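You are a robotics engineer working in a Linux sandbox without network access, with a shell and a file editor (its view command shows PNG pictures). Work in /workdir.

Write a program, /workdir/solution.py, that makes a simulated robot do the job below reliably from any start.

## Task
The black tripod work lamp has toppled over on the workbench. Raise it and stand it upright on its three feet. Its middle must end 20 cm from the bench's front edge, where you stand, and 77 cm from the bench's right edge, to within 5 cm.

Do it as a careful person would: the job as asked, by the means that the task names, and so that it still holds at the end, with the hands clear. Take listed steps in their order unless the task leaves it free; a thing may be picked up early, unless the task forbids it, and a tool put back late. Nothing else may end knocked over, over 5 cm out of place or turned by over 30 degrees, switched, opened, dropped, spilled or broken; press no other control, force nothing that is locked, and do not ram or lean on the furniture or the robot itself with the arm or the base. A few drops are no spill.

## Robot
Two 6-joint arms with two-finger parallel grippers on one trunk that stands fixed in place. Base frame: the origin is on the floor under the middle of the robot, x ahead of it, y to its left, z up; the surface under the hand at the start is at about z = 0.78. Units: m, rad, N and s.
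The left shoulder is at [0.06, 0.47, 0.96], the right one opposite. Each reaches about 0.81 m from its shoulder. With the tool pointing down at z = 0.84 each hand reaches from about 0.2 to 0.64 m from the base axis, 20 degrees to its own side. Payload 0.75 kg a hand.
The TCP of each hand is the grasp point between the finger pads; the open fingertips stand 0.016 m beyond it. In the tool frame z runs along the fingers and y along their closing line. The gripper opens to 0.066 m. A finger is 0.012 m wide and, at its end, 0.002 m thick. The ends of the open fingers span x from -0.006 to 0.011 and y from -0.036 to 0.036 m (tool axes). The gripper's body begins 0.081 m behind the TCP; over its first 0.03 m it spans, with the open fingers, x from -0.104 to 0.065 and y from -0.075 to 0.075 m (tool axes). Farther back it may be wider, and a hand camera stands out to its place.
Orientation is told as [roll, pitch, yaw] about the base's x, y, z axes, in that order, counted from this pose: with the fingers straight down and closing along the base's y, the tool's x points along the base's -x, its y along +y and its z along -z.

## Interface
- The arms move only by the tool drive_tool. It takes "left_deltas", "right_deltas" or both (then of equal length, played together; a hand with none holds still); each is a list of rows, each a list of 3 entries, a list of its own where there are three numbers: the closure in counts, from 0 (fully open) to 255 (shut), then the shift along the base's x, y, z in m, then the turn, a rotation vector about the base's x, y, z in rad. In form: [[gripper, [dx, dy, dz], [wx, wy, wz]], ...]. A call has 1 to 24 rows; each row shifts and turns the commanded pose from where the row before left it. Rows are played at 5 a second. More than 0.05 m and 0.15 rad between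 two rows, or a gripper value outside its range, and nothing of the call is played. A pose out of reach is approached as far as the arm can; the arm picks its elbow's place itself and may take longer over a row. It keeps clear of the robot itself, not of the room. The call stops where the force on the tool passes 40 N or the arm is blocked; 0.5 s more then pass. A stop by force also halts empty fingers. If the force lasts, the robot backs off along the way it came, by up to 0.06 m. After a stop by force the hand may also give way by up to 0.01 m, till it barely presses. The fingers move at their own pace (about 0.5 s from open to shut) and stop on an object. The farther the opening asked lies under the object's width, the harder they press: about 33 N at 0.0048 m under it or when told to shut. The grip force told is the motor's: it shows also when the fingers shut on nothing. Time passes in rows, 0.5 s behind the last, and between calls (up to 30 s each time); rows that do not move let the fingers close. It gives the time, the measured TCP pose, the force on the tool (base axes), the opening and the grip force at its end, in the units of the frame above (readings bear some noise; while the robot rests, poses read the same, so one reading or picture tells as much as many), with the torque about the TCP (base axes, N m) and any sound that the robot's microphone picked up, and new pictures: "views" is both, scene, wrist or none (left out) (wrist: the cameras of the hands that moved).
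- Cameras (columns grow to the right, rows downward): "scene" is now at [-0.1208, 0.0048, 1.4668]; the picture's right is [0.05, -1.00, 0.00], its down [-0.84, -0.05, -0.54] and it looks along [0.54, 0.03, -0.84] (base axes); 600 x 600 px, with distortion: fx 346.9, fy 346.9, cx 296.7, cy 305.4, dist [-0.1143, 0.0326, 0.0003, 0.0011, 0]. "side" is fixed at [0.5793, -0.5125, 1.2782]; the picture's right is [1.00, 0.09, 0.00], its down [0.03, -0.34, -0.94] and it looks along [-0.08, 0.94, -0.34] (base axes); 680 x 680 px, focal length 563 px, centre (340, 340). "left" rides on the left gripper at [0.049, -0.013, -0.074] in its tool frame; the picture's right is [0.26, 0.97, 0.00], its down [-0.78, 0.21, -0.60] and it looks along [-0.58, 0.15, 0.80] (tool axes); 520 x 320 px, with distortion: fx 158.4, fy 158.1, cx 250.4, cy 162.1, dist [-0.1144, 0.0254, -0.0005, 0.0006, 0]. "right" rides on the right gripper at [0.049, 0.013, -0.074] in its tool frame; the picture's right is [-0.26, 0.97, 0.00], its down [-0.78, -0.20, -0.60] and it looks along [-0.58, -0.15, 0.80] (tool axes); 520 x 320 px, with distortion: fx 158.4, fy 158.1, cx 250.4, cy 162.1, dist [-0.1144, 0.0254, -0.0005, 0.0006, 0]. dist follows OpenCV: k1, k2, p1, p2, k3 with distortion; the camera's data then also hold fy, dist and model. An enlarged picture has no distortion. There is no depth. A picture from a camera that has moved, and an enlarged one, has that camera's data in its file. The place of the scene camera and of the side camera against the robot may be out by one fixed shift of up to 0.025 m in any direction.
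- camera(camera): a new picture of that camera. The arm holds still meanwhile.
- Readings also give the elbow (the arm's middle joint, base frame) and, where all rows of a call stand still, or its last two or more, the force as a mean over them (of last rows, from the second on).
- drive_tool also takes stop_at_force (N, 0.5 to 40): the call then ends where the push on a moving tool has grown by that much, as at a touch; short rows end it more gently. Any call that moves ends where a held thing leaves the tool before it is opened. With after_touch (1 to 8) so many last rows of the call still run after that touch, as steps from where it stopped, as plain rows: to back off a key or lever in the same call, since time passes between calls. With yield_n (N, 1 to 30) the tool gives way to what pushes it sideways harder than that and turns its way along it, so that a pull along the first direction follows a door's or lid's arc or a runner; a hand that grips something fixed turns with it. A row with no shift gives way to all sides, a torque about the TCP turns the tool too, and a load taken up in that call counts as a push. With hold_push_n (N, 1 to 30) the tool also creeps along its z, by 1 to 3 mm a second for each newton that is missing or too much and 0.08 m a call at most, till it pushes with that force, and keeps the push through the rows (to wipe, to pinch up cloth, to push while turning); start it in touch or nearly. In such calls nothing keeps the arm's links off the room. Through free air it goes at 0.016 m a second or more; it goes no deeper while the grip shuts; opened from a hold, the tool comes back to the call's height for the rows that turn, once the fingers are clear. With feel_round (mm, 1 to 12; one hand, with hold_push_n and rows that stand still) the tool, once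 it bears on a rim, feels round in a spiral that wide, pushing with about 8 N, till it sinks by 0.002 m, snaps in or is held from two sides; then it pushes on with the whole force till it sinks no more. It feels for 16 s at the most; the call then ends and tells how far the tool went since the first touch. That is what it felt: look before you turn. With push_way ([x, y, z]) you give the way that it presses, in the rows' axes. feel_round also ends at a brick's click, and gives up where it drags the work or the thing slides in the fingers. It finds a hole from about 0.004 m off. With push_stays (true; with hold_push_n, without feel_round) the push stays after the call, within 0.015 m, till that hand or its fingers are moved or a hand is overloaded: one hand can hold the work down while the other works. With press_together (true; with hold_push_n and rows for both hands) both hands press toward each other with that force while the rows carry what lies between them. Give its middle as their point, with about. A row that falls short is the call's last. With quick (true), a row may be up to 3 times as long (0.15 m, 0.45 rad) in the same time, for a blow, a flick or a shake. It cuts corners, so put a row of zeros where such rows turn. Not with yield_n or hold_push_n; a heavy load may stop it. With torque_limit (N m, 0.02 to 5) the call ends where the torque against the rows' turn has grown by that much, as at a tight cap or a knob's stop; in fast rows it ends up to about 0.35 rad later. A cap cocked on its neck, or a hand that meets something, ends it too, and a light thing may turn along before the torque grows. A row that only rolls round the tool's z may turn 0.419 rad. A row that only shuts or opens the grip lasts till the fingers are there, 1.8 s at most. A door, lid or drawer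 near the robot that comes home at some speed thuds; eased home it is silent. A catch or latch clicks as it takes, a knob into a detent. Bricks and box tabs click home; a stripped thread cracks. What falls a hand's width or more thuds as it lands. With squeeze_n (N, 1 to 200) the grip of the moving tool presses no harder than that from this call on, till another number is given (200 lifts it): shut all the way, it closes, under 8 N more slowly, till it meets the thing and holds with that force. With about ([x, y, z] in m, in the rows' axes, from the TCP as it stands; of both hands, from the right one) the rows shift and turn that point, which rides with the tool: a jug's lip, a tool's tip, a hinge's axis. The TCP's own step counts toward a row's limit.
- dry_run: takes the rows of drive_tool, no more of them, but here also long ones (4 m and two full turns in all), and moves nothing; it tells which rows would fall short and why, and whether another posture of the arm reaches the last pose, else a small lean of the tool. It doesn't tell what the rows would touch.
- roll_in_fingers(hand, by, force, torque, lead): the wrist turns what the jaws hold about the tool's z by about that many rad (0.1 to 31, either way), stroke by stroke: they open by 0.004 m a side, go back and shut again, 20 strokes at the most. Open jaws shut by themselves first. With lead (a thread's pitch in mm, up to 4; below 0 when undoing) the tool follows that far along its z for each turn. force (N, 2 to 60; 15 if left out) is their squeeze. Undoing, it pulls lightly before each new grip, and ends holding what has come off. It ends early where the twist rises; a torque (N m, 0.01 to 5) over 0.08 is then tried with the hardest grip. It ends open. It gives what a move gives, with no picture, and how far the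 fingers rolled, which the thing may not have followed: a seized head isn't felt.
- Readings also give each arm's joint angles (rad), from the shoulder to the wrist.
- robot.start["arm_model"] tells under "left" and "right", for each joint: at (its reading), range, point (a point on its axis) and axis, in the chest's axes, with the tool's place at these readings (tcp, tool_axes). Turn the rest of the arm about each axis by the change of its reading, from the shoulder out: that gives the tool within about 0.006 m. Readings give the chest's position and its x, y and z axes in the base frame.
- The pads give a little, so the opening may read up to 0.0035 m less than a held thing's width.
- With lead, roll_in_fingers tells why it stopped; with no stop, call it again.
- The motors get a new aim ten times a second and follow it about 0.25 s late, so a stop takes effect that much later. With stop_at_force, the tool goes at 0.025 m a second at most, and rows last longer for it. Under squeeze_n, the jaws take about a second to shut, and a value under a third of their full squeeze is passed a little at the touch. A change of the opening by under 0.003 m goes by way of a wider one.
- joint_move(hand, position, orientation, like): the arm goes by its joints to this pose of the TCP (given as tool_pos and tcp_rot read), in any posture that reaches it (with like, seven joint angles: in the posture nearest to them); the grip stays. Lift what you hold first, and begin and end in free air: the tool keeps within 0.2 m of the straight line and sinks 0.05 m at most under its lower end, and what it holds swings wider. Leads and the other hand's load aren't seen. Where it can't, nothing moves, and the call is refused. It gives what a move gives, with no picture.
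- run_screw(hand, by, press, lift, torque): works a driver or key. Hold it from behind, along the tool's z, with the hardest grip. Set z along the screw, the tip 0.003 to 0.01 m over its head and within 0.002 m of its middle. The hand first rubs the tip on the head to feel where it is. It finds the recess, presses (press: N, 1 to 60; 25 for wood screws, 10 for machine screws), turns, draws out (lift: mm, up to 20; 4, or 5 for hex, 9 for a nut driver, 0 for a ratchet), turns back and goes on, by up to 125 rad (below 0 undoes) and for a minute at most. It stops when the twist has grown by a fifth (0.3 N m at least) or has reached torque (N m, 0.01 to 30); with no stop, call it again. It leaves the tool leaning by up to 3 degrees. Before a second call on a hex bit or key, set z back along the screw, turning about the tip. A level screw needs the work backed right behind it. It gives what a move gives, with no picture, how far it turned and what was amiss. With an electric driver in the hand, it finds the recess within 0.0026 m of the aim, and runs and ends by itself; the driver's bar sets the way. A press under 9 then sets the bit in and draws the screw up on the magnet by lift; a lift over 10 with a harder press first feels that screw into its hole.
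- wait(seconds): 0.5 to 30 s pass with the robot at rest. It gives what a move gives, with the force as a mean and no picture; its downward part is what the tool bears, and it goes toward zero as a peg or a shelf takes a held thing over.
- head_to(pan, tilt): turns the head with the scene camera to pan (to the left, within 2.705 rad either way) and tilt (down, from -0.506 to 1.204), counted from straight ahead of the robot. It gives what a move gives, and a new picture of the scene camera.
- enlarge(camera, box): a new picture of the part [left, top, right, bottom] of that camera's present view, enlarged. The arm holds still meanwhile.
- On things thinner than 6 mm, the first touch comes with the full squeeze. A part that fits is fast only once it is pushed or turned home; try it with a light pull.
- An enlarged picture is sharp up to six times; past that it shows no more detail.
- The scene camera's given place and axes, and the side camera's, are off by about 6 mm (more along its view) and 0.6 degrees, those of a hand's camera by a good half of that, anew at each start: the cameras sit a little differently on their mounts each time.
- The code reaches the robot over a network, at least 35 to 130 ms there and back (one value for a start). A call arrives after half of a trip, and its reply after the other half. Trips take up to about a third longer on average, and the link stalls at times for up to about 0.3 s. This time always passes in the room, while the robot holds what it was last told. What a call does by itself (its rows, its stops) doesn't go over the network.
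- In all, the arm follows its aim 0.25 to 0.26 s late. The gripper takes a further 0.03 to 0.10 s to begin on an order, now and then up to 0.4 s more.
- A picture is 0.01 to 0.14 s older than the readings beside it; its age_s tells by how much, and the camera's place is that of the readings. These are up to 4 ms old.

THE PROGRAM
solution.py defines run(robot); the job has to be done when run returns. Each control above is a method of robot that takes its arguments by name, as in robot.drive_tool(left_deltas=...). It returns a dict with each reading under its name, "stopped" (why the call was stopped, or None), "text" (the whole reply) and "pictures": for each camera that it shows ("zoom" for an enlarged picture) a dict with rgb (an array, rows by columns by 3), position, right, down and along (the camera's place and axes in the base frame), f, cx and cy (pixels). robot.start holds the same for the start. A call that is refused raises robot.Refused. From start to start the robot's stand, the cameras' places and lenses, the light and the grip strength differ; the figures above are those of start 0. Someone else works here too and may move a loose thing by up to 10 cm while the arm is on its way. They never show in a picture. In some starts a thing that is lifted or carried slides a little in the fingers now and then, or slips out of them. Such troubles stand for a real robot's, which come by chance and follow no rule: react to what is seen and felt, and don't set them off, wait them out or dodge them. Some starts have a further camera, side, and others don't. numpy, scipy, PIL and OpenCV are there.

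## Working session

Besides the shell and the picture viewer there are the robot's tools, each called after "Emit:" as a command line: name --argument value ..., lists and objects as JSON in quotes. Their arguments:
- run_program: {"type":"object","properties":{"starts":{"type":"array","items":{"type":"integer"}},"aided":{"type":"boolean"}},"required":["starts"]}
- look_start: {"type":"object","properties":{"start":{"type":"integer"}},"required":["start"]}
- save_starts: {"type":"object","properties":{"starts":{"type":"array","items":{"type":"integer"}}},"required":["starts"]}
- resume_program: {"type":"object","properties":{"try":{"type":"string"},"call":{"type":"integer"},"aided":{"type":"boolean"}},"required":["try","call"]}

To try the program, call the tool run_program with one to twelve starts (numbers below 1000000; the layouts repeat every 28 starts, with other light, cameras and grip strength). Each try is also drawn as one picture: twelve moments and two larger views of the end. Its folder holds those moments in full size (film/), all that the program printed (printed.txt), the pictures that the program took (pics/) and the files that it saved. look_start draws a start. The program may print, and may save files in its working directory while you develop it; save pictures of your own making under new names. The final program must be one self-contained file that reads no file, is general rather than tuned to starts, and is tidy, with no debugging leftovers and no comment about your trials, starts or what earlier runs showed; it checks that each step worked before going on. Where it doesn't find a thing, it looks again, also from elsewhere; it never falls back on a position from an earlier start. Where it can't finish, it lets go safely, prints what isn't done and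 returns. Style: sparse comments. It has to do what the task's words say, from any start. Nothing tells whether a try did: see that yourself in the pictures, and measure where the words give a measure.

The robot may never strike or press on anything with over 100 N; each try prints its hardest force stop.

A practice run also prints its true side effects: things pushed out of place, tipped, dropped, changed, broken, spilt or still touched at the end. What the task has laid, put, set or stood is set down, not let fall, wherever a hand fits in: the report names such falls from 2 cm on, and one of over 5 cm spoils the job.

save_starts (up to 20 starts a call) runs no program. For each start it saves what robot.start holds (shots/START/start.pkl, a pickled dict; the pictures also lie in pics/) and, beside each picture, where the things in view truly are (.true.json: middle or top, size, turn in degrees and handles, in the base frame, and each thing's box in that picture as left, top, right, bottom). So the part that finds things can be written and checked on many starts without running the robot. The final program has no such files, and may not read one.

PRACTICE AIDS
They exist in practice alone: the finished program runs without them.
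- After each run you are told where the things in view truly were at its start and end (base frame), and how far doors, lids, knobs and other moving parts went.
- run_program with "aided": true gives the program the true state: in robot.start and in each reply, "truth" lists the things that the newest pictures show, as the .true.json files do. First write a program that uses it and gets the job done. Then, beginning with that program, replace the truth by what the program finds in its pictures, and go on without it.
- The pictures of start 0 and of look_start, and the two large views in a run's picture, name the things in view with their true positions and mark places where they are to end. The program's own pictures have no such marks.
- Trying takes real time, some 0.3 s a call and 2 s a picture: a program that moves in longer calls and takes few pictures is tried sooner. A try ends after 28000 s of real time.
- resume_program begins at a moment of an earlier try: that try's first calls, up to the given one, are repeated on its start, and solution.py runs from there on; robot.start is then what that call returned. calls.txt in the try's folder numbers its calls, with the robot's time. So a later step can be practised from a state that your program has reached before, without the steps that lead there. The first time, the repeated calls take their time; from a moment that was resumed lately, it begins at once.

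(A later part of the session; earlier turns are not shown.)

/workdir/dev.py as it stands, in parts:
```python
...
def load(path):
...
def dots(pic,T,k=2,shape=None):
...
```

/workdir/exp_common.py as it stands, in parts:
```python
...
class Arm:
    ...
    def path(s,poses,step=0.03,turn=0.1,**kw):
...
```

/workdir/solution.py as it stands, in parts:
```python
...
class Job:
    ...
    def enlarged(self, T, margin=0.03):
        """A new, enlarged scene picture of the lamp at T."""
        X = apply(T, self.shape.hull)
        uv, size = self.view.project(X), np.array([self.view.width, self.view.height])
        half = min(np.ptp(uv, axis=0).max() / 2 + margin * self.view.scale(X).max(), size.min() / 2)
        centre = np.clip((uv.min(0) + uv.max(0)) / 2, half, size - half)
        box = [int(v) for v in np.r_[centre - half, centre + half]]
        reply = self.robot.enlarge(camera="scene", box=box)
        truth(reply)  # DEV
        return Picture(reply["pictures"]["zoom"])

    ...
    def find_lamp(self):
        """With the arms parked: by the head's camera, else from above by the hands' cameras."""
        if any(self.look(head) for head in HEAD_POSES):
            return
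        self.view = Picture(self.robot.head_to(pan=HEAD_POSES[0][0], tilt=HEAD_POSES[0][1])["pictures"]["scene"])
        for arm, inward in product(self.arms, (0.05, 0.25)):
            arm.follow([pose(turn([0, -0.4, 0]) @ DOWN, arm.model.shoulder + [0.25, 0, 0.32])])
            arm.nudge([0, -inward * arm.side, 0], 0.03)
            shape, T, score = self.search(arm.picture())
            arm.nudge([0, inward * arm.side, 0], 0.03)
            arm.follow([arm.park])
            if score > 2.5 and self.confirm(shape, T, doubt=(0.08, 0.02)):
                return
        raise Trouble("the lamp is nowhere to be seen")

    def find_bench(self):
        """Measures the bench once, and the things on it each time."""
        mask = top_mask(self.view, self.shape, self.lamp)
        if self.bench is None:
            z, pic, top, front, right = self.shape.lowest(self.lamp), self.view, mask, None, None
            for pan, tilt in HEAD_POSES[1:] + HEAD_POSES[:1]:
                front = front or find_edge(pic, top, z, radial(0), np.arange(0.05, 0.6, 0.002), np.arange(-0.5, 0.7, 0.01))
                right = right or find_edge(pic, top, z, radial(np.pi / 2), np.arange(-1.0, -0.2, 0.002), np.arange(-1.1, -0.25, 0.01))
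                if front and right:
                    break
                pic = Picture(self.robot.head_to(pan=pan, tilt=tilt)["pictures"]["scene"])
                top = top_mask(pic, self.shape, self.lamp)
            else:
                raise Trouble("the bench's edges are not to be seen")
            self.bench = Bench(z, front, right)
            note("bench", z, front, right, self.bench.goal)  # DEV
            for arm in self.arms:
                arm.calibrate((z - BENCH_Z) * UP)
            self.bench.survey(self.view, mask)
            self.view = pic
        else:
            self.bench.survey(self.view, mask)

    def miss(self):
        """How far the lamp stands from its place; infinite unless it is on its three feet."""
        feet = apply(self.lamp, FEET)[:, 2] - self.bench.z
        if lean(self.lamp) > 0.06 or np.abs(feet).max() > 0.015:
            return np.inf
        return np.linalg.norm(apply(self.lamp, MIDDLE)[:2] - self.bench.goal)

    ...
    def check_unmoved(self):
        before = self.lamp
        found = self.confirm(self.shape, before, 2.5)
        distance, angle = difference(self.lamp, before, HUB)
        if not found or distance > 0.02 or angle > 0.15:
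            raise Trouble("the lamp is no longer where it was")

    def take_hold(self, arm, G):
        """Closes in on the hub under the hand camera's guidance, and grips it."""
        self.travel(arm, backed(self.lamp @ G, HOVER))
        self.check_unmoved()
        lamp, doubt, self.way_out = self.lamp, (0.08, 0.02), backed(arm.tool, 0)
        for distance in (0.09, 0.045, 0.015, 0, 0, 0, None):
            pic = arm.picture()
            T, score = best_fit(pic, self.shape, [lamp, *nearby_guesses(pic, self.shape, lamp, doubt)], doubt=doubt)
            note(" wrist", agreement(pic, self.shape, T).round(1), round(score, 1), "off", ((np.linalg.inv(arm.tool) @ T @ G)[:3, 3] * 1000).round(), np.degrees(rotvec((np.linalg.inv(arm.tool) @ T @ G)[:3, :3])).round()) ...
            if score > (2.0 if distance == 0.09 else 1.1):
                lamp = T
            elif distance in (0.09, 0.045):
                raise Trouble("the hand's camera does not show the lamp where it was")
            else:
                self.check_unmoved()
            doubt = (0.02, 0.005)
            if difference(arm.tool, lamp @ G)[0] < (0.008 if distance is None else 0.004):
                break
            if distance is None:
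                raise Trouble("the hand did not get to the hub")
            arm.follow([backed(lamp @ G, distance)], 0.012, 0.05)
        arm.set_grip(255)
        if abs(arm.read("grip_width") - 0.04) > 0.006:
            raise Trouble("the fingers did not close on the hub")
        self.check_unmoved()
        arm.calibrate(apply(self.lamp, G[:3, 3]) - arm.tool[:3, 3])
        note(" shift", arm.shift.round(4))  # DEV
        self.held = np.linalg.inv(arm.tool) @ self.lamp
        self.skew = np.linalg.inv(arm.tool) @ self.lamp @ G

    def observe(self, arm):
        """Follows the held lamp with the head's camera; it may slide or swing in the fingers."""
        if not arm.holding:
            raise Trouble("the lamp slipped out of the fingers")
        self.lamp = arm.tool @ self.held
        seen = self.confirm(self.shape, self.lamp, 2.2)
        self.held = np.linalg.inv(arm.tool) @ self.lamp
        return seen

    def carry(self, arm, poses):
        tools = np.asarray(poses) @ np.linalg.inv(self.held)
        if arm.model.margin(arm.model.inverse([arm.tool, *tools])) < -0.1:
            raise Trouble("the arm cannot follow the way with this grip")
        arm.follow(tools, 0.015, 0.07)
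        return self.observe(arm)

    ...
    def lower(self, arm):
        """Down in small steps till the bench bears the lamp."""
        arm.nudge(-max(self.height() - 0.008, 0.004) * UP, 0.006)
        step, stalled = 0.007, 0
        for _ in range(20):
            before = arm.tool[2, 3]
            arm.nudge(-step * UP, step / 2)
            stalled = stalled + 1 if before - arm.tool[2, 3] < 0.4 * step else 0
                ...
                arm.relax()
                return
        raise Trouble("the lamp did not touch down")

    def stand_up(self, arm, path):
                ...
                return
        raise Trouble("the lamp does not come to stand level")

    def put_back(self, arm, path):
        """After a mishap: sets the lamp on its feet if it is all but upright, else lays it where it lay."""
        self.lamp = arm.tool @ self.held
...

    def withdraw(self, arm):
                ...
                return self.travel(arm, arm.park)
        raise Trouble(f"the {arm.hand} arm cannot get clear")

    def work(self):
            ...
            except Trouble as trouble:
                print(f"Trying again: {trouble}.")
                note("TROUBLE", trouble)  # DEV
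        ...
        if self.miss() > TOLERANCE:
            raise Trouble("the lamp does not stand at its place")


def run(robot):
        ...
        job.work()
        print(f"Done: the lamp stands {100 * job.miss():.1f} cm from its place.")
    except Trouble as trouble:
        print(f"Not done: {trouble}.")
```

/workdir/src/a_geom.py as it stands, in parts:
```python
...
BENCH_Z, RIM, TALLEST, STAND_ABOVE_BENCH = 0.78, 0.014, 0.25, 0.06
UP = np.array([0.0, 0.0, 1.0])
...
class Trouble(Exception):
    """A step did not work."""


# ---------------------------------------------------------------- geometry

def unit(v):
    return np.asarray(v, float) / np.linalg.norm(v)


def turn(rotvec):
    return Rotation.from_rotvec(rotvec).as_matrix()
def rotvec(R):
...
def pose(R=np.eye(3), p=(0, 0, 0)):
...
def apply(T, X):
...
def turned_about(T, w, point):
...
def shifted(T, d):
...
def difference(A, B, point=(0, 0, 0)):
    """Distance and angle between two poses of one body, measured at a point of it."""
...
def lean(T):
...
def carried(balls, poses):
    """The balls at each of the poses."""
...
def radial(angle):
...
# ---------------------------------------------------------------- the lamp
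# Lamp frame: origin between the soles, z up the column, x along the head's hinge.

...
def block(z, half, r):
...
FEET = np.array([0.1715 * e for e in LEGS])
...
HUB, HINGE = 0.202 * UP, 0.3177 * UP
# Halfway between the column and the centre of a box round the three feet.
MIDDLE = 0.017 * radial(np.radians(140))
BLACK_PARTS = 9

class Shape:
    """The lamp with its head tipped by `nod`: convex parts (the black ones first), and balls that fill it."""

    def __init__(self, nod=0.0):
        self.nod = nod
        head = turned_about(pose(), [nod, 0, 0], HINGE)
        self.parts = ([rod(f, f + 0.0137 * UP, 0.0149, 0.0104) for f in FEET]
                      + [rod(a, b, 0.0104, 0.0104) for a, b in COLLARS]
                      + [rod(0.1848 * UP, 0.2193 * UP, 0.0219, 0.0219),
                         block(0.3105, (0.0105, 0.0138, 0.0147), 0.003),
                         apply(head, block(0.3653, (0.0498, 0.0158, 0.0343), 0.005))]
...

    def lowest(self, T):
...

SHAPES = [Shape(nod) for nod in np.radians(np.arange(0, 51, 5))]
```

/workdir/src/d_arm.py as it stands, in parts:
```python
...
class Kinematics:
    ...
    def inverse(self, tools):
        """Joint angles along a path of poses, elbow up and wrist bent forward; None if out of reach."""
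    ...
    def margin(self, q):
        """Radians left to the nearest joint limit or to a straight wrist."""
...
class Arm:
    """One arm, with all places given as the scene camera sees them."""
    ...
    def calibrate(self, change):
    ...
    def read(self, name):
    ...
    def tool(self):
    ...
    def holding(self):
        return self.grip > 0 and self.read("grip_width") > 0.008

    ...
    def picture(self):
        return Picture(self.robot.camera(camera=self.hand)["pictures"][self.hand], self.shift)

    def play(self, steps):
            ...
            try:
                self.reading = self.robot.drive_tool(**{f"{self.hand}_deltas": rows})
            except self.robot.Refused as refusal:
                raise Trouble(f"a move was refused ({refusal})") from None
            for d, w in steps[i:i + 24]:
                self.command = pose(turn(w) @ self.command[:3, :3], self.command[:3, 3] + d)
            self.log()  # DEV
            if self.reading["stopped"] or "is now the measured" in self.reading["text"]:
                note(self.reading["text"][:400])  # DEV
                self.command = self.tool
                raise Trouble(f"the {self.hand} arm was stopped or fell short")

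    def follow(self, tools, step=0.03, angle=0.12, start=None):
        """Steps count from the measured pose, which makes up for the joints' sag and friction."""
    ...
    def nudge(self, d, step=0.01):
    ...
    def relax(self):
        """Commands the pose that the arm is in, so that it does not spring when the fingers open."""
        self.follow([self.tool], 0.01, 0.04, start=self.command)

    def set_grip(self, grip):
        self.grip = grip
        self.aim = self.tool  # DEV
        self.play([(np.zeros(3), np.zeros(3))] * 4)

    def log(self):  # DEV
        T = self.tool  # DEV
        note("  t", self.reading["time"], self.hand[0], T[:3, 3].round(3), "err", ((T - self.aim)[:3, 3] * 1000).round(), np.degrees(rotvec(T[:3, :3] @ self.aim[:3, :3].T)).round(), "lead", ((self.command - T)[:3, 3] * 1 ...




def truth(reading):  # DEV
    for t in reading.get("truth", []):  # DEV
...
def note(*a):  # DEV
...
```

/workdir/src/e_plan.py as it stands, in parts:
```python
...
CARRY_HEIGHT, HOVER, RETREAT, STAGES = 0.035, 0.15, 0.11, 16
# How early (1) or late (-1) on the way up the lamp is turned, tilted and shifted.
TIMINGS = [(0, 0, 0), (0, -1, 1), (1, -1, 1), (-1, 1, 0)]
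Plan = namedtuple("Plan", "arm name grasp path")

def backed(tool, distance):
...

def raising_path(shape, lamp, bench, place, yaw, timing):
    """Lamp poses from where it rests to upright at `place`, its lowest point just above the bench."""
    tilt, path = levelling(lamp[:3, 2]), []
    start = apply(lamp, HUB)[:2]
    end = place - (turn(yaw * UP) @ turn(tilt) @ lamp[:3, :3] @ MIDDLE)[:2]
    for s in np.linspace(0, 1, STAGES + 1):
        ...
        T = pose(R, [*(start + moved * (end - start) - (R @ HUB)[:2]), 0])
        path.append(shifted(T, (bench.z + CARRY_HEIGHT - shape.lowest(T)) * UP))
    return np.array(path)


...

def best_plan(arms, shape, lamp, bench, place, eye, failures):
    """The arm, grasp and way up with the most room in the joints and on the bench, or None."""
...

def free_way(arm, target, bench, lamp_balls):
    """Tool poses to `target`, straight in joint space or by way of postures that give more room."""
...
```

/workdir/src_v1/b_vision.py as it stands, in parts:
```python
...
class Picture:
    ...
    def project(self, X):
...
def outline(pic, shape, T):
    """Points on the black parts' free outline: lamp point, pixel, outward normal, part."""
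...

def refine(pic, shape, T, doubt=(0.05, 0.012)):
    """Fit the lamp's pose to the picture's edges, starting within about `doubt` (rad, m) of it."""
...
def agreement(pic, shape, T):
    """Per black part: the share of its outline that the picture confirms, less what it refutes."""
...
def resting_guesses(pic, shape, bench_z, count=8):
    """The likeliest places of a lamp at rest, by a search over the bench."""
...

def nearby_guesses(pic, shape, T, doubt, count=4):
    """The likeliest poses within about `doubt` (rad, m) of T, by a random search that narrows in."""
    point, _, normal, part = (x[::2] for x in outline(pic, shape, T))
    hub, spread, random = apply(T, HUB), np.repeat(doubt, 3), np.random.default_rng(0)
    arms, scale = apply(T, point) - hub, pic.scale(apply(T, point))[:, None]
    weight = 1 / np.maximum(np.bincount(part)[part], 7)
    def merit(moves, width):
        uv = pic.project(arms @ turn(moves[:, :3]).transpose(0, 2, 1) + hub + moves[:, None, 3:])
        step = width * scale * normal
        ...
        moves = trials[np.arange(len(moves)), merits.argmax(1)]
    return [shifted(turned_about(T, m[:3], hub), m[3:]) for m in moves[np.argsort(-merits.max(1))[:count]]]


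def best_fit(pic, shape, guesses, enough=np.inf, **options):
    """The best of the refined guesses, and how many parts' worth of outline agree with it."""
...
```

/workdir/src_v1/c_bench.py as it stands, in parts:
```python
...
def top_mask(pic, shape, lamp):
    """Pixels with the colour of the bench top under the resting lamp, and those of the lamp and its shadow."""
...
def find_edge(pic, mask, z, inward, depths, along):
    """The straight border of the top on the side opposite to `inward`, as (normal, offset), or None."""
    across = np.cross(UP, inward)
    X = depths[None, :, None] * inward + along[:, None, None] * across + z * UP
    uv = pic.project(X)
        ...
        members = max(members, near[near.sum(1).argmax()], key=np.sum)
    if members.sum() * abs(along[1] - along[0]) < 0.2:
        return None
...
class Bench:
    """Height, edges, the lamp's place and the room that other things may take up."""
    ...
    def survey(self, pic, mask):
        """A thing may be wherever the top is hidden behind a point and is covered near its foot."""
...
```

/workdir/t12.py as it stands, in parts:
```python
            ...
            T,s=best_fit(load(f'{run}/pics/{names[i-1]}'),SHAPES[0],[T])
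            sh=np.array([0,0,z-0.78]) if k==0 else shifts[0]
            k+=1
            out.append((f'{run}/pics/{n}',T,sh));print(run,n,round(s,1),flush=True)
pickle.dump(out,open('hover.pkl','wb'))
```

```bash
cd /workdir && sed -i 's/if k==0 else shifts\[0\]/if k==0 or not shifts else shifts[0]/' t12.py && python t12.py | tail -22 && python - <<'E'
import re
s=open('/workdir/src/b_vision.py').read()
s=s.replace('''def nearby_guesses(pic, shape, T, doubt, count=4):
    """The likeliest poses within about `doubt` (rad, m) of T, by a random search that narrows in."""
    point, _, normal, part = (x[::2] for x in outline(pic, shape, T))
    hub, spread, random = apply(T, HUB), np.repeat(doubt, 3), np.random.default_rng(0)
    arms, scale = apply(T, point) - hub, pic.scale(apply(T, point))[:, None]''','''def nearby_guesses(pic, shape, T, doubt, pivot, count=4):
    """The likeliest poses within about `doubt` (rad about the pivot, m) of T, by a random search that narrows in."""
    point, _, normal, part = (x[::2] for x in outline(pic, shape, T))
    spread, random = np.repeat(doubt, 3), np.random.default_rng(0)
    arms, scale = apply(T, point) - pivot, pic.scale(apply(T, point))[:, None]''')
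s=s.replace("transpose(0, 2, 1) + hub + moves[:, None, 3:])","transpose(0, 2, 1) + pivot + moves[:, None, 3:])")
s=s.replace("[shifted(turned_about(T, m[:3], hub), m[3:]) for m in moves","[shifted(turned_about(T, m[:3], pivot), m[3:]) for m in moves")
open('/workdir/src/b_vision.py','w').write(s)
E
cat > t13.py <<'E'
from dev import *
sh=SHAPES[0]
tot=np.zeros(4)
for f,T,shift in pickle.load(open('hover.pkl','rb')):
    p=load(f);p.position+=shift
    hub=apply(T,HUB)
    U0,s0=best_fit(p,sh,[T,*nearby_guesses(p,sh,T,(0.08,0.02),hub)],doubt=(0.08,0.02))
    U1,s1=best_fit(p,sh,[T,*nearby_guesses(p,sh,T,(0.1,0.018),p.position)],doubt=(0.08,0.02))
    U2,s2=best_fit(p,sh,[U1,*nearby_guesses(p,sh,U1,(0.05,0.006),apply(U1,HUB))],doubt=(0.08,0.02))
    U3,s3=best_fit(p,sh,[U2,*nearby_guesses(p,sh,T,(0.15,0.025),p.position)],doubt=(0.08,0.02))
    tot+=[s0,s1,s2,s3]
    print(f[5:].replace('/pics',''),np.round([s0,s1,s2,s3],1),agreement(p,sh,U3).round(1),(1000*(apply(U3,HUB)-hub)).round(),np.degrees(rotvec(U3[:3,:3]@T[:3,:3].T)).round())
print(tot)
E
python t13.py
```

```text
runs/010_start5 023_left 7.4
runs/010_start5 031_left 7.4
runs/010_start5 039_left 7.4
runs/010_start5 047_left 7.4
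runs/010_start5 055_left 7.4
runs/010_start5 063_left 7.4
runs/010_start6 007_left 7.0
runs/010_start6 063_left 6.7
runs/010_start6 090_left 6.7
runs/010_start7 008_left 7.5
runs/010_start8 008_left 7.1
runs/010_start8 073_left 6.2
runs/011_start1 008_left 7.1
runs/011_start1 062_left 5.8
runs/011_start1 117_left 5.2
runs/011_start10 009_left 7.0
runs/011_start11 009_left 7.1
runs/011_start3 008_left 6.9
runs/011_start5 008_left 7.1
runs/011_start5 040_left 7.3
runs/011_start5 054_left 7.3
runs/011_start9 009_left 6.9
010_start1/007_left [3.8 3.8 3.8 3.8] [0.  0.  0.  0.  0.  1.  1.  0.8 1. ] [-7. 18. -9.] [0. 2. 2.]
010_start2/007_left [3.7 3.7 3.7 3.7] [0.  0.  0.  0.  0.  1.  1.  0.8 0.9] [21. -2.  0.] [ 0. -2. -0.]
010_start2/092_left [5.1 5.1 5.1 5.1] [1.  0.  1.  0.  0.5 1.  1.  0.6 0. ] [ -6.   3. -10.] [ 1.  1. -1.]
010_start2/112_left [5. 5. 5. 5.] [1.  0.  1.  0.  0.4 1.  1.  0.6 0. ] [ -6.   3. -10.] [ 1.  1. -1.]
010_start2/131_left [5. 5. 5. 5.] [1.  0.  1.  0.  0.5 1.  1.  0.6 0. ] [ -6.   3. -10.] [ 1.  1. -1.]
010_start2/149_left [5. 5. 5. 5.] [1.  0.  1.  0.  0.5 1.  1.  0.6 0. ] [ -6.   3. -11.] [ 1.  1. -1.]
010_start2/166_left [5.1 5.1 5.1 5.1] [1.  0.  1.  0.  0.5 1.  1.  0.6 0. ] [ -6.   3. -10.] [ 1.  1. -1.]
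010_start2/184_left [5. 5. 5. 5.] [1.  0.  1.  0.  0.5 1.  1.  0.5 0. ] [ -6.   3. -10.] [ 1.  1. -1.]
010_start2/202_left [4.9 4.9 4.9 4.9] [0.9 0.  1.  0.  0.4 1.  1.  0.6 0. ] [ -6.   3. -10.] [ 1.  1. -1.]
010_start3/007_left [3.8 3.8 3.8 3.8] [0.  0.  0.  0.  0.  0.9 1.  0.9 1. ] [ 24.   1. -10.] [ 7. -4. -5.]
010_start3/087_left [3.4 3.4 3.4 3.4] [0.  0.  0.  0.  0.6 0.8 0.9 0.4 0.6] [-10. -35.  21.] [ 1. -4. -9.]
010_start3/144_left [3.4 3.4 3.4 3.4] [0.  0.  0.  0.  0.4 1.  1.  0.6 0.4] [ -2. -36.  25.] [ 1. -5. -8.]
010_start4/008_left [4. 4. 4. 4.] [0. 0. 0. 0. 0. 1. 1. 1. 1.] [ 8.  4. -5.] [ 3. -2. -3.]
010_start5/007_left [4.  3.9 4.  4. ] [0. 0. 0. 0. 0. 1. 1. 1. 1.] [ -1.  -9. -13.] [ 7. -1. -8.]
010_start5/015_left [4. 4. 4. 4.] [0. 0. 0. 0. 0. 1. 1. 1. 1.] [ -1.  -9. -12.] [ 7. -1. -8.]
010_start5/023_left [4. 4. 4. 4.] [0. 0. 0. 0. 0. 1. 1. 1. 1.] [ -0.  -9. -13.] [ 7. -1. -8.]
010_start5/031_left [4. 4. 4. 4.] [0. 0. 0. 0. 0. 1. 1. 1. 1.] [ -1.  -9. -12.] [ 7. -1. -9.]
010_start5/039_left [4. 4. 4. 4.] [0. 0. 0. 0. 0. 1. 1. 1. 1.] [ -1.  -9. -13.] [ 7. -1. -8.]
010_start5/047_left [4. 4. 4. 4.] [0. 0. 0. 0. 0. 1. 1. 1. 1.] [ -1.  -9. -12.] [ 7. -1. -8.]
010_start5/055_left [4. 4. 4. 4.] [0. 0. 0. 0. 0. 1. 1. 1. 1.] [ -0.  -8. -13.] [ 7. -1. -8.]
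010_start5/063_left [4. 4. 4. 4.] [0. 0. 0. 0. 0. 1. 1. 1. 1.] [ -2. -10. -13.] [ 7. -1. -8.]
010_start6/007_left [3.6 3.6 3.6 3.6] [0.  0.  0.  0.  0.  0.6 1.  1.  1. ] [-12. -19. -16.] [-2.  2. -0.]
010_start6/063_left [2.4 2.4 2.4 2.3] [0.  0.  0.  0.  0.4 0.4 0.9 0.4 0.2] [12. 31. 17.] [ 3. -1.  4.]
010_start6/090_left [2.6 2.5 2.7 2.6] [0.  0.  0.  0.1 0.8 0.4 0.9 0.2 0.2] [12. 30. 17.] [ 3. -0.  4.]
010_start7/008_left [3.8 3.8 3.8 3.8] [0.  0.  0.  0.  0.  1.  1.  0.9 1. ] [-10.   8.  -4.] [-1. -1.  2.]
010_start8/008_left [3.5 3.5 3.5 3.5] [0.  0.  0.  0.  0.  0.6 1.  1.  1. ] [ 14. -17.   2.] [-3. -2.  2.]
010_start8/073_left [0.6 0.7 0.7 0.6] [ 0.   0.   0.   0.3  0.7 -0.1 -0.5  0.9 -0.6] [33. 16. 16.] [-2. -1. -9.]
011_start1/008_left [3.7 3.7 3.7 3.7] [0.  0.  0.  0.  0.  1.  1.  0.8 1. ] [-7. 19. -9.] [0. 2. 2.]
011_start1/062_left [3.9 3.9 3.9 3.9] [0.  1.  1.  0.  1.  0.1 0.8 0.  0. ] [-0. -2. 17.] [-2.  2. -1.]
011_start1/117_left [4.1 4.1 4.1 4.1] [1.  0.  1.  0.  0.4 1.  0.8 0.  0. ] [ 0. -2. 17.] [-2.  2. -1.]
011_start10/009_left [3.8 3.8 3.8 3.8] [0.  0.  0.  0.  0.  1.  1.  0.8 1. ] [-13.   2.  -7.] [-3.  3.  2.]
011_start11/009_left [4. 4. 4. 4.] [0. 0. 0. 0. 0. 1. 1. 1. 1.] [  8. -13.  11.] [ 3. -5. -3.]
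011_start3/008_left [3.9 4.  3.9 3.9] [0. 0. 0. 0. 0. 1. 1. 1. 1.] [ 23.   2. -10.] [ 7. -4. -5.]
011_start5/008_left [3.9 3.9 3.9 3.9] [0.  0.  0.  0.  0.  1.  1.  0.9 1. ] [ -2.  -9. -13.] [ 7. -1. -8.]
011_start5/040_left [1.1 1.7 1.7 1.7] [0.  0.  0.  0.  0.  0.7 0.6 0.3 0.1] [ -9. -22.  10.] [ 7. -5. -8.]
011_start5/054_left [2.9 2.9 2.9 2.9] [0.8 1.  0.1 0.4 0.  0.  0.6 0.  0. ] [ -3. -12.  11.] [ 5. -6. -7.]
011_start9/009_left [3.5 3.5 3.5 3.5] [0.  0.  0.  0.  0.  0.6 1.  0.9 1. ] [-19. -11.   1.] [-2. -0. -0.]
[140.21  140.835 140.908 140.739]
```

```bash
cd /workdir && cat > t14.py <<'E'
from dev import *
sh=SHAPES[0];ims=[]
for f,T,shift in pickle.load(open('hover.pkl','rb')):
    if not any(k in f for k in ('011_start5/pics/040','011_start5/pics/054','010_start8/pics/073','010_start6/pics/063')): continue
    p=load(f);p.position+=shift
    U1,s1=best_fit(p,sh,[T,*nearby_guesses(p,sh,T,(0.1,0.018),p.position)],doubt=(0.08,0.02))
    ims.append(dots(p,U1,2)); print(f,s1,np.percentile(p.rgb.mean(2),85))
Image.fromarray(np.vstack([np.hstack(ims[:2]),np.hstack(ims[2:])])).resize((1820,1120)).save('v/m.png')
E
python t14.py
```

```text
runs/010_start6/pics/063_left 2.4109706083390297 153.66666666666666
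runs/010_start8/pics/073_left 0.673261436419331 190.0
runs/011_start5/pics/040_left 1.67 197.66666666666666
runs/011_start5/pics/054_left 2.9473748473748476 192.0
```

View /workdir/v/m.png

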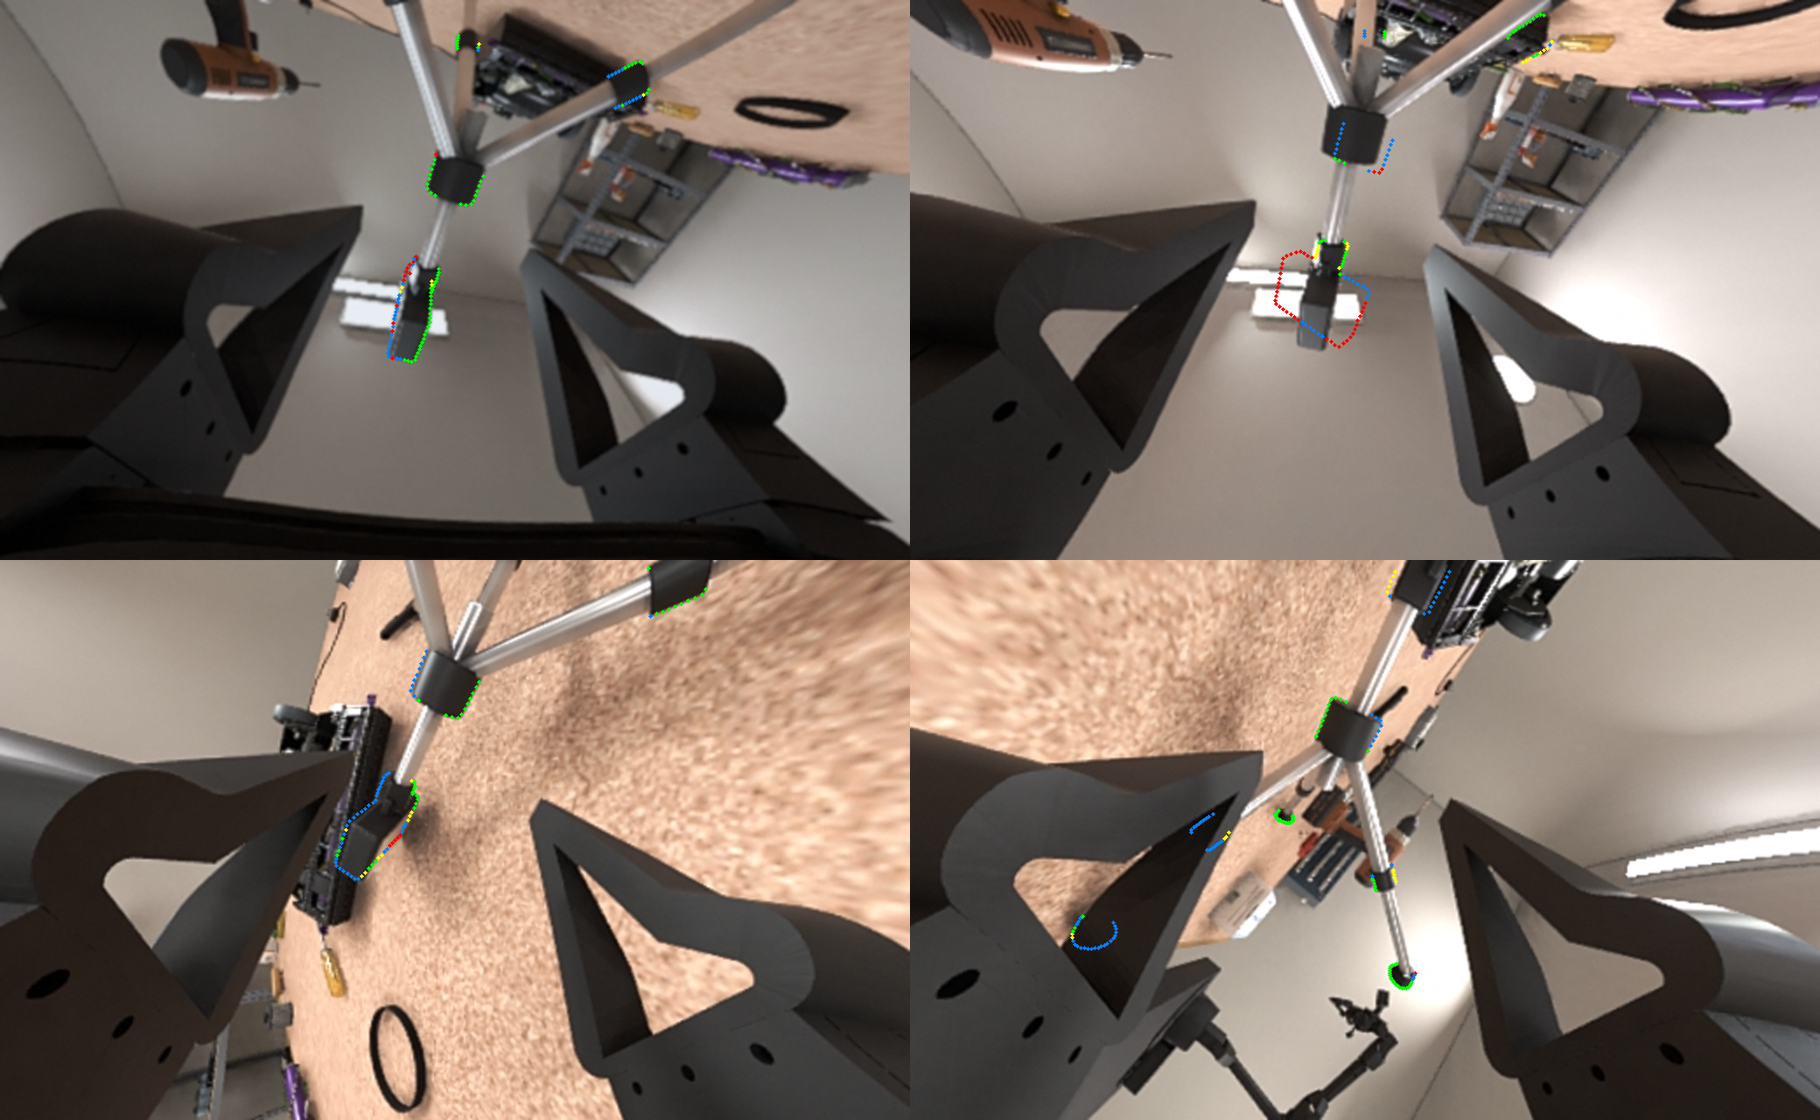

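```bash
cd /workdir && cp -r src src_v2 && python - <<'E'
def sub(path, a, b, n=1):
    s=open(path).read()
    assert s.count(a)>=1, (path, a)
    open(path,'w').write(s.replace(a,b) if n==0 else s.replace(a,b,n))
g='src/a_geom.py'
sub(g,'''    """A step did not work."""

''','''    """A step did not work."""


def ask(robot, control, **arguments):
    try:
        return getattr(robot, control)(**arguments)
    except robot.Refused as refusal:
        raise Trouble(f"{control} was refused ({refusal})") from None

''')
sub(g,"# Lamp frame: origin between the soles, z up the column, x along the head's hinge.","# Lamp frame: origin between the soles, z up the column. The legs look alike after a third of a turn.")
sub(g,'''# Halfway between the column and the centre of a box round the three feet.
MIDDLE = 0.017 * radial(np.radians(140))
''','''THIRDS = [pose(turn(k * 2 * np.pi / 3 * UP)) for k in range(3)]
''')
sub(g,'''    """The lamp with its head tipped by `nod`: convex parts (the black ones first), and balls that fill it."""

    def __init__(self, nod=0.0):
        self.nod = nod
        head = turned_about(pose(), [nod, 0, 0], HINGE)
''','''    """The lamp with its head tipped and turned: convex parts (the black ones first), and balls that fill it."""

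    def __init__(self, nod, third):
        self.nod, self.third = nod, third
        head = THIRDS[third] @ turned_about(pose(), [nod, 0, 0], HINGE)
        # Halfway between the column and the centre of a box round the three feet.
        self.middle = apply(THIRDS[third], 0.017 * radial(np.radians(140)))
''')
sub(g,"block(0.3105, (0.0105, 0.0138, 0.0147), 0.003),","apply(THIRDS[third], block(0.3105, (0.0105, 0.0138, 0.0147), 0.003)),")
sub(g,"SHAPES = [Shape(nod) for nod in np.radians(np.arange(0, 51, 5))]","SHAPES = [Shape(nod, third) for nod in np.radians(np.arange(0, 51, 5)) for third in range(3)]")

v='src/b_vision.py'
s=open(v).read()
i=s.index('def best_fit(')
s=s[:i]+'''def best_fit(pic, shape, guesses, doubt=(0.05, 0.012)):
    """The best of the refined guesses, and how many parts' worth of outline agree with it."""
    fits = [refine(pic, shape, guess, doubt) for guess in guesses]
    return max(((T, agreement(pic, shape, T).sum()) for T in fits), key=lambda fit: fit[1])


'''
s=s.replace("def refine(pic, shape, T, doubt=(0.05, 0.012)):","def refine(pic, shape, T, doubt):")
s=s.replace('''    point, _, normal, part = (x[::2] for x in outline(pic, shape, T))
''','''    point, _, normal, part = (x[::2] for x in outline(pic, shape, T))
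    if len(point) == 0:
        return []
''')
open(v,'w').write(s)

d='src/d_arm.py'
sub(d,'''self.robot.camera(camera=self.hand)["pictures"]''','''ask(self.robot, "camera", camera=self.hand)["pictures"]''')
sub(d,'''            try:
                self.reading = self.robot.drive_tool(**{f"{self.hand}_deltas": rows})
            except self.robot.Refused as refusal:
                raise Trouble(f"a move was refused ({refusal})") from None
''','''            self.reading = ask(self.robot, "drive_tool", **{f"{self.hand}_deltas": rows})
''')
sub(d,'''                note(self.reading["text"][:400])  # DEV
                self.command = self.tool
                raise Trouble(f"the {self.hand} arm was stopped or fell short")''','''                note(repr(self.reading["text"][:150] + " ... " + self.reading["text"][-300:]))  # DEV
                self.command = self.tool
                raise Trouble(self.reading["stopped"] or f"the {self.hand} arm fell short")''')
sub(d,'''            note(self.reading["text"][:400])  # DEV''','''            note(repr(self.reading["text"][:150] + " ... " + self.reading["text"][-300:]))  # DEV''')
sub(d,'''self.reading["stopped"] or "")  # DEV




def truth(reading):  # DEV''','''self.reading["stopped"] or "")  # DEV
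def truth(reading):  # DEV''')
sub(d,'''start=self.command)

    def set_grip(self, grip):
        self.grip = grip
        self.aim = self.tool  # DEV
        self.play([(np.zeros(3), np.zeros(3))] * 4)

    def log(self):  # DEV''','''start=self.command)

    def set_grip(self, grip):
        self.grip = grip
        self.aim = self.tool  # DEV
        self.play([(np.zeros(3), np.zeros(3))] * 4)
    def log(self):  # DEV''')

p='src/e_plan.py'
sub(p,'''# How early (1) or late (-1) on the way up the lamp is turned, tilted and shifted.
TIMINGS = [(0, 0, 0), (0, -1, 1), (1, -1, 1), (-1, 1, 0)]
''','''# How early (1) or late (-1) on the way up the lamp is turned, tilted and shifted; how much higher it is lifted first.
TIMINGS = [(0, 0, 0), (0, -1, 1), (1, -1, 1), (-1, 1, 0)]
LIFTS = [0.0, 0.06]
''')
sub(p,"def raising_path(shape, lamp, bench, place, yaw, timing):","def raising_path(shape, lamp, bench, place, yaw, timing, lift):")
sub(p,"@ lamp[:3, :3] @ MIDDLE)[:2]","@ lamp[:3, :3] @ shape.middle)[:2]")
sub(p,"(bench.z + CARRY_HEIGHT - shape.lowest(T)) * UP))","(bench.z + CARRY_HEIGHT + lift * (1 - s ** 3) - shape.lowest(T)) * UP))")
sub(p,"def best_plan(arms, shape, lamp, bench, place, eye, failures):","def best_plan(arms, shape, lamp, bench, place, lift, eye, failures):")
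sub(p,"raising_path(shape, lamp, bench, place, yaw, timing)\n","raising_path(shape, lamp, bench, place, yaw, timing, lift)\n")
E
cat > src/f_job.py <<'E'
# ---------------------------------------------------------------- the job

GOOD_ENOUGH, TOLERANCE, ATTEMPTS = 0.02, 0.05, 10
HEAD_POSES = [(0.0, 0.85), (-0.3, 0.85), (0.3, 0.85), (0.0, 1.1)]


class Job:
    def __init__(self, robot):
        self.robot = robot
        self.arms = [Arm(robot, "left"), Arm(robot, "right")]
        self.shape, self.evidence = SHAPES[0], np.zeros(len(SHAPES))
        self.lamp = self.bench = self.view = None
        self.held = self.fingers = self.way_out = None

    # -- looking

    def turn_head(self, pan, tilt):
        self.view = Picture(ask(self.robot, "head_to", pan=pan, tilt=tilt)["pictures"]["scene"])

    def enlarged(self, T, margin=0.05):
        """A new, enlarged scene picture of the lamp at T."""
        X = apply(T, self.shape.hull)
        uv, size = self.view.project(X), np.array([self.view.width, self.view.height])
        half = min(np.ptp(uv, axis=0).max() / 2 + margin * self.view.scale(X).max(), size.min() / 2)
        centre = np.clip((uv.min(0) + uv.max(0)) / 2, half, size - half)
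        box = [int(v) for v in np.r_[centre - half, centre + half]]
        reply = ask(self.robot, "enlarge", camera="scene", box=box); truth(reply); return Picture(reply["pictures"]["zoom"])  # DEV
        return Picture(ask(self.robot, "enlarge", camera="scene", box=box)["pictures"]["zoom"])

    def match(self, pic, guess, doubt, pivot, needed):
        """The lamp's pose near the guess, or None; adds what the picture shows of the head to the evidence."""
        turned = [(s, 1) for s in SHAPES if s.nod == self.shape.nod and s is not self.shape]
        best = guess, -np.inf
        for shape, spread in [(self.shape, 1), (self.shape, 2.5), *turned]:
            guesses = [guess, *nearby_guesses(pic, shape, guess, np.multiply(doubt, spread), pivot)]
            best = max(best, best_fit(pic, shape, guesses, doubt), key=lambda fit: fit[1])
            if best[1] > 1.3 * needed:
                break
        evidence = 0.85 * self.evidence + [agreement(pic, s, best[0])[-2:].sum() for s in SHAPES]
        shape = SHAPES[np.argmax(evidence + [0.2 * (s is self.shape) for s in SHAPES])]
        T, score = best_fit(pic, shape, [best[0]], doubt)
        note("look" if pic.width == pic.height else " wrist", agreement(pic, shape, T).round(1), round(score, 1), "hub", apply(T, HUB).round(3), "d", ((apply(T, HUB) - apply(guess, HUB)) * 1000).round(), np.degrees(rotvec(T[:3, :3] @ guess[:3, :3].T)).round(), "lean", np.degrees(lean(T)).round(1), "head", np.degrees(shape.nod).round(), shape.third, evidence.reshape(-1, 3).max(0).round(1), "low", round(shape.lowest(T) - (self.bench.z if self.bench else 0), 3))  # DEV
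        if score < needed:
            return None
        self.shape, self.evidence = shape, evidence
        return T

    def confirm(self, guess, needed=3.5, doubt=(0.06, 0.01)):
        """Whether the head's camera shows the lamp near the guess; if so, its pose is kept."""
        T = self.match(self.enlarged(guess), guess, doubt, apply(guess, HUB), needed)
        self.lamp = self.lamp if T is None else T
        return T is not None

    def search(self, pic, doubt=(0.06, 0.01)):
        """Whether the resting lamp is found anywhere in the picture."""
        z, best = self.bench.z if self.bench else BENCH_Z, (None, None, -np.inf)
        for shape in dict.fromkeys([self.shape, *SHAPES[::15]]):
            best = max(best, (shape, *best_fit(pic, shape, resting_guesses(pic, shape, z))), key=lambda b: b[2])
            if best[2] > 4.5:
                break
        shape, T, score = best
        note("search", round(score, 1), apply(T, HUB).round(3), np.degrees(lean(T)).round())  # DEV
        if score < 1.5:
            return False
        alike = [T @ third for third in THIRDS if self.lamp is not None and difference(T @ third, self.lamp)[1] < 0.3]
        if not alike:
            self.shape, self.evidence = shape, np.zeros(len(SHAPES))
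        return self.confirm(alike[0] if alike else T, doubt=doubt)

    def look(self, head=HEAD_POSES[0]):
        self.turn_head(*head)
        return self.search(self.view)

    def find_lamp(self):
        """With the arms parked: by the head's camera, else from above by the hands' cameras."""
        if not LOOKOUT_TEST:  # DEV
         if any(self.look(head) for head in HEAD_POSES):  # DEV
          return  # DEV
        if not LOOKOUT_TEST and any(self.look(head) for head in HEAD_POSES):
            return
        self.turn_head(*HEAD_POSES[0])
        for arm, inward in product(self.arms, (0.15, 0.35)):
            arm.follow([shifted(arm.park, 0.07 * UP), shifted(arm.park, [0, -inward * arm.side, 0.07])])
            pic = arm.picture()
            arm.follow([shifted(arm.park, 0.07 * UP), arm.park])
            if self.search(pic, doubt=(0.1, 0.025)):
                return
        raise Trouble("the lamp is nowhere to be seen")

    def measure_bench(self):
        z, front, right = self.shape.lowest(self.lamp), None, None
        for head in HEAD_POSES:
            self.turn_head(*head)
            top = top_mask(self.view, self.shape, self.lamp)
            front = front or find_edge(self.view, top, z, radial(0), (0.05, 0.6), (-0.5, 0.7))
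            right = right or find_edge(self.view, top, z, radial(np.pi / 2), (-1.0, -0.2), (-1.1, -0.25))
            if front and right:
                self.bench = Bench(z, front, right)
                note("bench", z, front, right, self.bench.goal)  # DEV
                for arm in self.arms:
                    arm.calibrate((z - BENCH_Z) * UP)
                return
        raise Trouble("the bench's edges are not to be seen")

    def miss(self):
        """How far the lamp stands from its place; infinite unless it is on its three feet."""
        feet = apply(self.lamp, FEET)[:, 2] - self.bench.z
        if lean(self.lamp) > 0.06 or np.abs(feet).max() > 0.015:
            return np.inf
        return np.linalg.norm(apply(self.lamp, self.shape.middle)[:2] - self.bench.goal)

    def plan(self, failures):
        """A way to the lamp's place; failing that, to stand it up nearby and take a new grip."""
        self.bench.survey(self.view, top_mask(self.view, self.shape, self.lamp))
        places = [self.bench.goal]
        if self.miss() > TOLERANCE:
            here = apply(self.lamp, HUB)[:2]
            places += [(here + self.bench.goal) / 2 + 0.06 * radial(a)[:2] for a in np.arange(4) * np.pi / 2]
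        for place, lift in product(places, LIFTS):
            plan = best_plan(self.arms, self.shape, self.lamp, self.bench, place, lift, self.view.position, failures)
            if plan:
                note("plan", plan.name, place.round(3), lift, (self.lamp @ plan.grasp)[:3, 2].round(2), plan.grasp[2, 0], (plan.path[-1] @ plan.grasp)[:3, 2].round(2), apply(plan.path[-1], FEET)[:, :2].round(2).tolist())  # DEV
                return plan
        return None

    # -- moving

    def travel(self, arm, target):
        arm.follow(free_way(arm, target, self.bench, carried(self.shape.balls, self.lamp)), 0.04, 0.14)

    def check_unmoved(self):
        before = self.lamp
        found = self.confirm(before, 2.5)
        distance, angle = difference(self.lamp, before, HUB)
        if not found or distance > 0.02 or angle > 0.15:
            raise Trouble("the lamp is no longer where it was")

    def take_hold(self, arm, G):
        """Closes in on the hub under the hand camera's guidance, and grips it."""
        self.travel(arm, backed(self.lamp @ G, HOVER))
        self.check_unmoved()
        lamp, doubt, self.way_out = self.lamp, (0.1, 0.018), arm.tool
        for distance in (0.09, 0.045, 0.015, 0, 0, 0, None):
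            pic, far = arm.picture(), distance in (0.09, 0.045)
            T = self.match(pic, lamp, doubt, pic.position, 1.6 if far else 1.1)
            if T is not None:
                lamp, doubt = T, (0.02, 0.005)
            elif far:
                raise Trouble("the hand's camera does not show the lamp where it was")
            else:
                self.check_unmoved()
            note("   off", ((np.linalg.inv(arm.tool) @ lamp @ G)[:3, 3] * 1000).round(), np.degrees(rotvec((np.linalg.inv(arm.tool) @ lamp @ G)[:3, :3])).round())  # DEV
            if difference(arm.tool, lamp @ G)[0] < (0.008 if distance is None else 0.004):
                break
            if distance is None:
                raise Trouble("the hand did not get to the hub")
            arm.follow([backed(lamp @ G, distance)], 0.012, 0.05)
        arm.set_grip(255)
        if abs(arm.read("grip_width") - 0.04) > 0.006:
            raise Trouble("the fingers did not close on the hub")
        self.check_unmoved()
        arm.calibrate(apply(self.lamp, G[:3, 3]) - arm.tool[:3, 3])
        note(" shift", arm.shift.round(4))  # DEV
        self.held = np.linalg.inv(arm.tool) @ self.lamp
        self.fingers = (self.held @ G)[:3, 2]

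    def observe(self, arm):
        """Follows the held lamp with the head's camera; it may slide or swing in the fingers."""
        if not arm.holding:
            raise Trouble("the lamp slipped out of the fingers")
        self.lamp = arm.tool @ self.held
        seen = self.confirm(self.lamp, 2.2)
        self.held = np.linalg.inv(arm.tool) @ self.lamp
        return seen

    def carry(self, arm, poses):
        tools = np.asarray(poses) @ np.linalg.inv(self.held)
        if arm.model.margin(arm.model.inverse([arm.tool, *tools])) < -0.1:
            raise Trouble("the arm cannot follow the way with this grip")
        arm.follow(tools, 0.015, 0.07)
        self.observe(arm)

    def height(self, T):
        return self.shape.lowest(T) - self.bench.z

    def lower(self, arm):
        """Down in small steps till the bench bears the lamp."""
        arm.nudge(-max(self.height(self.lamp) - 0.008, 0.004) * UP, 0.006)
        step, stalled = 0.007, 0
        for _ in range(20):
            before = arm.tool[2, 3]
            arm.nudge(-step * UP, step / 2)
            stalled = stalled + 1 if before - arm.tool[2, 3] < 0.4 * step else 0
            push = arm.read("force")[2]
            if push > 24 or (stalled >= 2 and push > 10):
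                arm.relax()
                return
        raise Trouble("the lamp did not touch down")

    def stand_up(self, arm, path):
        for _ in range(3):
            self.carry(arm, [shifted(self.lamp, (self.height(path[0]) + 0.005 - self.height(self.lamp)) * UP)])
            if self.height(self.lamp) > self.height(path[0]) - 0.015:
                break
        else:
            raise Trouble("the lamp does not come off the bench")
        for stage in np.split(path[1:], 4):
            self.carry(arm, stage)
        above = shifted(path[-1], -0.01 * UP)
        for _ in range(3):
            for _ in range(4):
                self.carry(arm, [above])
                if lean(self.lamp) < 0.035 and np.linalg.norm(apply(self.lamp, HUB)[:2] - apply(above, HUB)[:2]) < 0.007:
                    break
            self.lower(arm)
            if self.observe(arm) and lean(self.lamp) < 0.07 and self.height(self.lamp) < 0.008:
                return
        raise Trouble("the lamp does not come to stand level")

    def put_back(self, arm, path):
        """After a mishap: sets the lamp on its feet if it is all but upright, else lays it where it lay."""
        with suppress(Trouble):
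            self.observe(arm)
            if lean(self.lamp) > 0.2:
                stage = np.argmin([difference(self.lamp, T)[1] for T in path])
                self.carry(arm, path[stage::-1])
        with suppress(Trouble):
            if arm.holding:
                self.lower(arm)

    def withdraw(self, arm):
        if self.held is not None:
            self.way_out = shifted(arm.tool, 0.01 * UP - RETREAT * arm.tool[:3, :3] @ self.fingers)
        with suppress(Trouble):
            if arm.grip:
                arm.relax()
        with suppress(Trouble):
            if arm.grip:
                arm.set_grip(0)
            if self.way_out is not None:
                arm.follow([self.way_out], 0.012)
        self.held = self.way_out = None
        for _ in range(3):
            if not self.confirm(self.lamp):
                self.look()
            with suppress(Trouble):
                return self.travel(arm, arm.park)
        raise Trouble(f"the {arm.hand} arm cannot get clear")

    def work(self):
        for arm in self.arms:
            for _ in range(3):
                with suppress(Trouble):
                    arm.follow([arm.park], 0.04)
                    break
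        self.find_lamp()
        self.measure_bench()
        failures = Counter()
        for _ in range(ATTEMPTS):
            note("miss", self.miss())  # DEV
            plan = self.miss() > GOOD_ENOUGH and self.plan(failures)
            if not plan:
                break
            try:
                self.take_hold(plan.arm, plan.grasp)
                self.stand_up(plan.arm, plan.path)
            except Trouble as trouble:
                print(f"Trying again: {trouble}.")
                note("TROUBLE", trouble)  # DEV
                failures[plan.name] += 1
                if self.held is not None and plan.arm.holding:
                    self.put_back(plan.arm, plan.path)
            self.withdraw(plan.arm)
            self.find_lamp()
        if self.miss() > TOLERANCE:
            raise Trouble("the lamp does not stand at its place")


def run(robot):
    job = Job(robot)
    try:
        job.work()
        print(f"Done: the lamp stands {100 * job.miss():.1f} cm from its place.")
    except Trouble as trouble:
        print(f"Not done: {trouble}.")
E
python - <<'E'
def sub(path, a, b):
    s=open(path).read()
    assert s.count(a)==1, (path, a)
    open(path,'w').write(s.replace(a,b))
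f='/workdir/src/f_job.py'
sub(f,'''        if not LOOKOUT_TEST:  # DEV
         if any(self.look(head) for head in HEAD_POSES):  # DEV
          return  # DEV
        if not LOOKOUT_TEST and any(self.look(head) for head in HEAD_POSES):''','''        if any(self.look(head) for head in HEAD_POSES):''')
c='/workdir/src/c_bench.py'
sub(c,'''    across = np.cross(UP, inward)
''','''    across, depths, along = np.cross(UP, inward), np.arange(*depths, 0.002), np.arange(*along, 0.01)
''')
sub(c,"members.sum() * abs(along[1] - along[0]) < 0.2","members.sum() < 20")
E
cat > t15.py <<'E'
from dev import *
for n in (0,1,2,3,4,5):
    class R: start=pickle.load(open(f'shots/{n}/start.pkl','rb'))
    for a in (Arm(R,'left'),Arm(R,'right')):
        print(n,a.hand,a.model.shoulder,[round(a.model.margin(a.model.inverse([shifted(a.park,[0,-i*a.side,0.07])])),2) for i in (0,0.15,0.35)],a.model.upper+a.model.fore,a.model.hand)
E
python t15.py
```

```text
0 left [0.06 0.47 0.96] [np.float64(0.05), np.float64(0.04), -inf] 0.6058670106182793 0.19980980956899988
0 right [ 0.06 -0.47  0.96] [np.float64(0.05), np.float64(0.04), -inf] 0.6058836639411485 0.19972055477591683
1 left [0.06 0.47 0.96] [np.float64(0.05), np.float64(0.04), -inf] 0.6058639968723742 0.1997112665825341
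1 right [ 0.06 -0.47  0.96] [np.float64(0.05), np.float64(0.04), -inf] 0.6058915716950928 0.19972453529799486
2 left [0.06 0.47 0.96] [np.float64(0.05), np.float64(0.04), -inf] 0.6059376313158628 0.19970913849896804
2 right [ 0.06 -0.47  0.96] [np.float64(0.05), np.float64(0.04), -inf] 0.6057989437640672 0.19981626560417945
3 left [0.06 0.47 0.96] [np.float64(0.05), np.float64(0.04), -inf] 0.6058165568677454 0.19970891317114514
3 right [ 0.06 -0.47  0.96] [np.float64(0.05), np.float64(0.04), -inf] 0.6058456394818351 0.19971003980771723
4 left [0.06 0.47 0.96] [np.float64(0.05), np.float64(0.04), -inf] 0.6058546136070668 0.19980850832734823
4 right [ 0.06 -0.47  0.96] [np.float64(0.05), np.float64(0.04), -inf] 0.6058156455038036 0.19971932805815265
5 left [0.06 0.47 0.96] [np.float64(0.05), np.float64(0.04), -inf] 0.6058195892504001 0.199710840967635
5 right [ 0.06 -0.47  0.96] [np.float64(0.05), np.float64(0.04), -inf] 0.6058676460237691 0.1997260373611813
```

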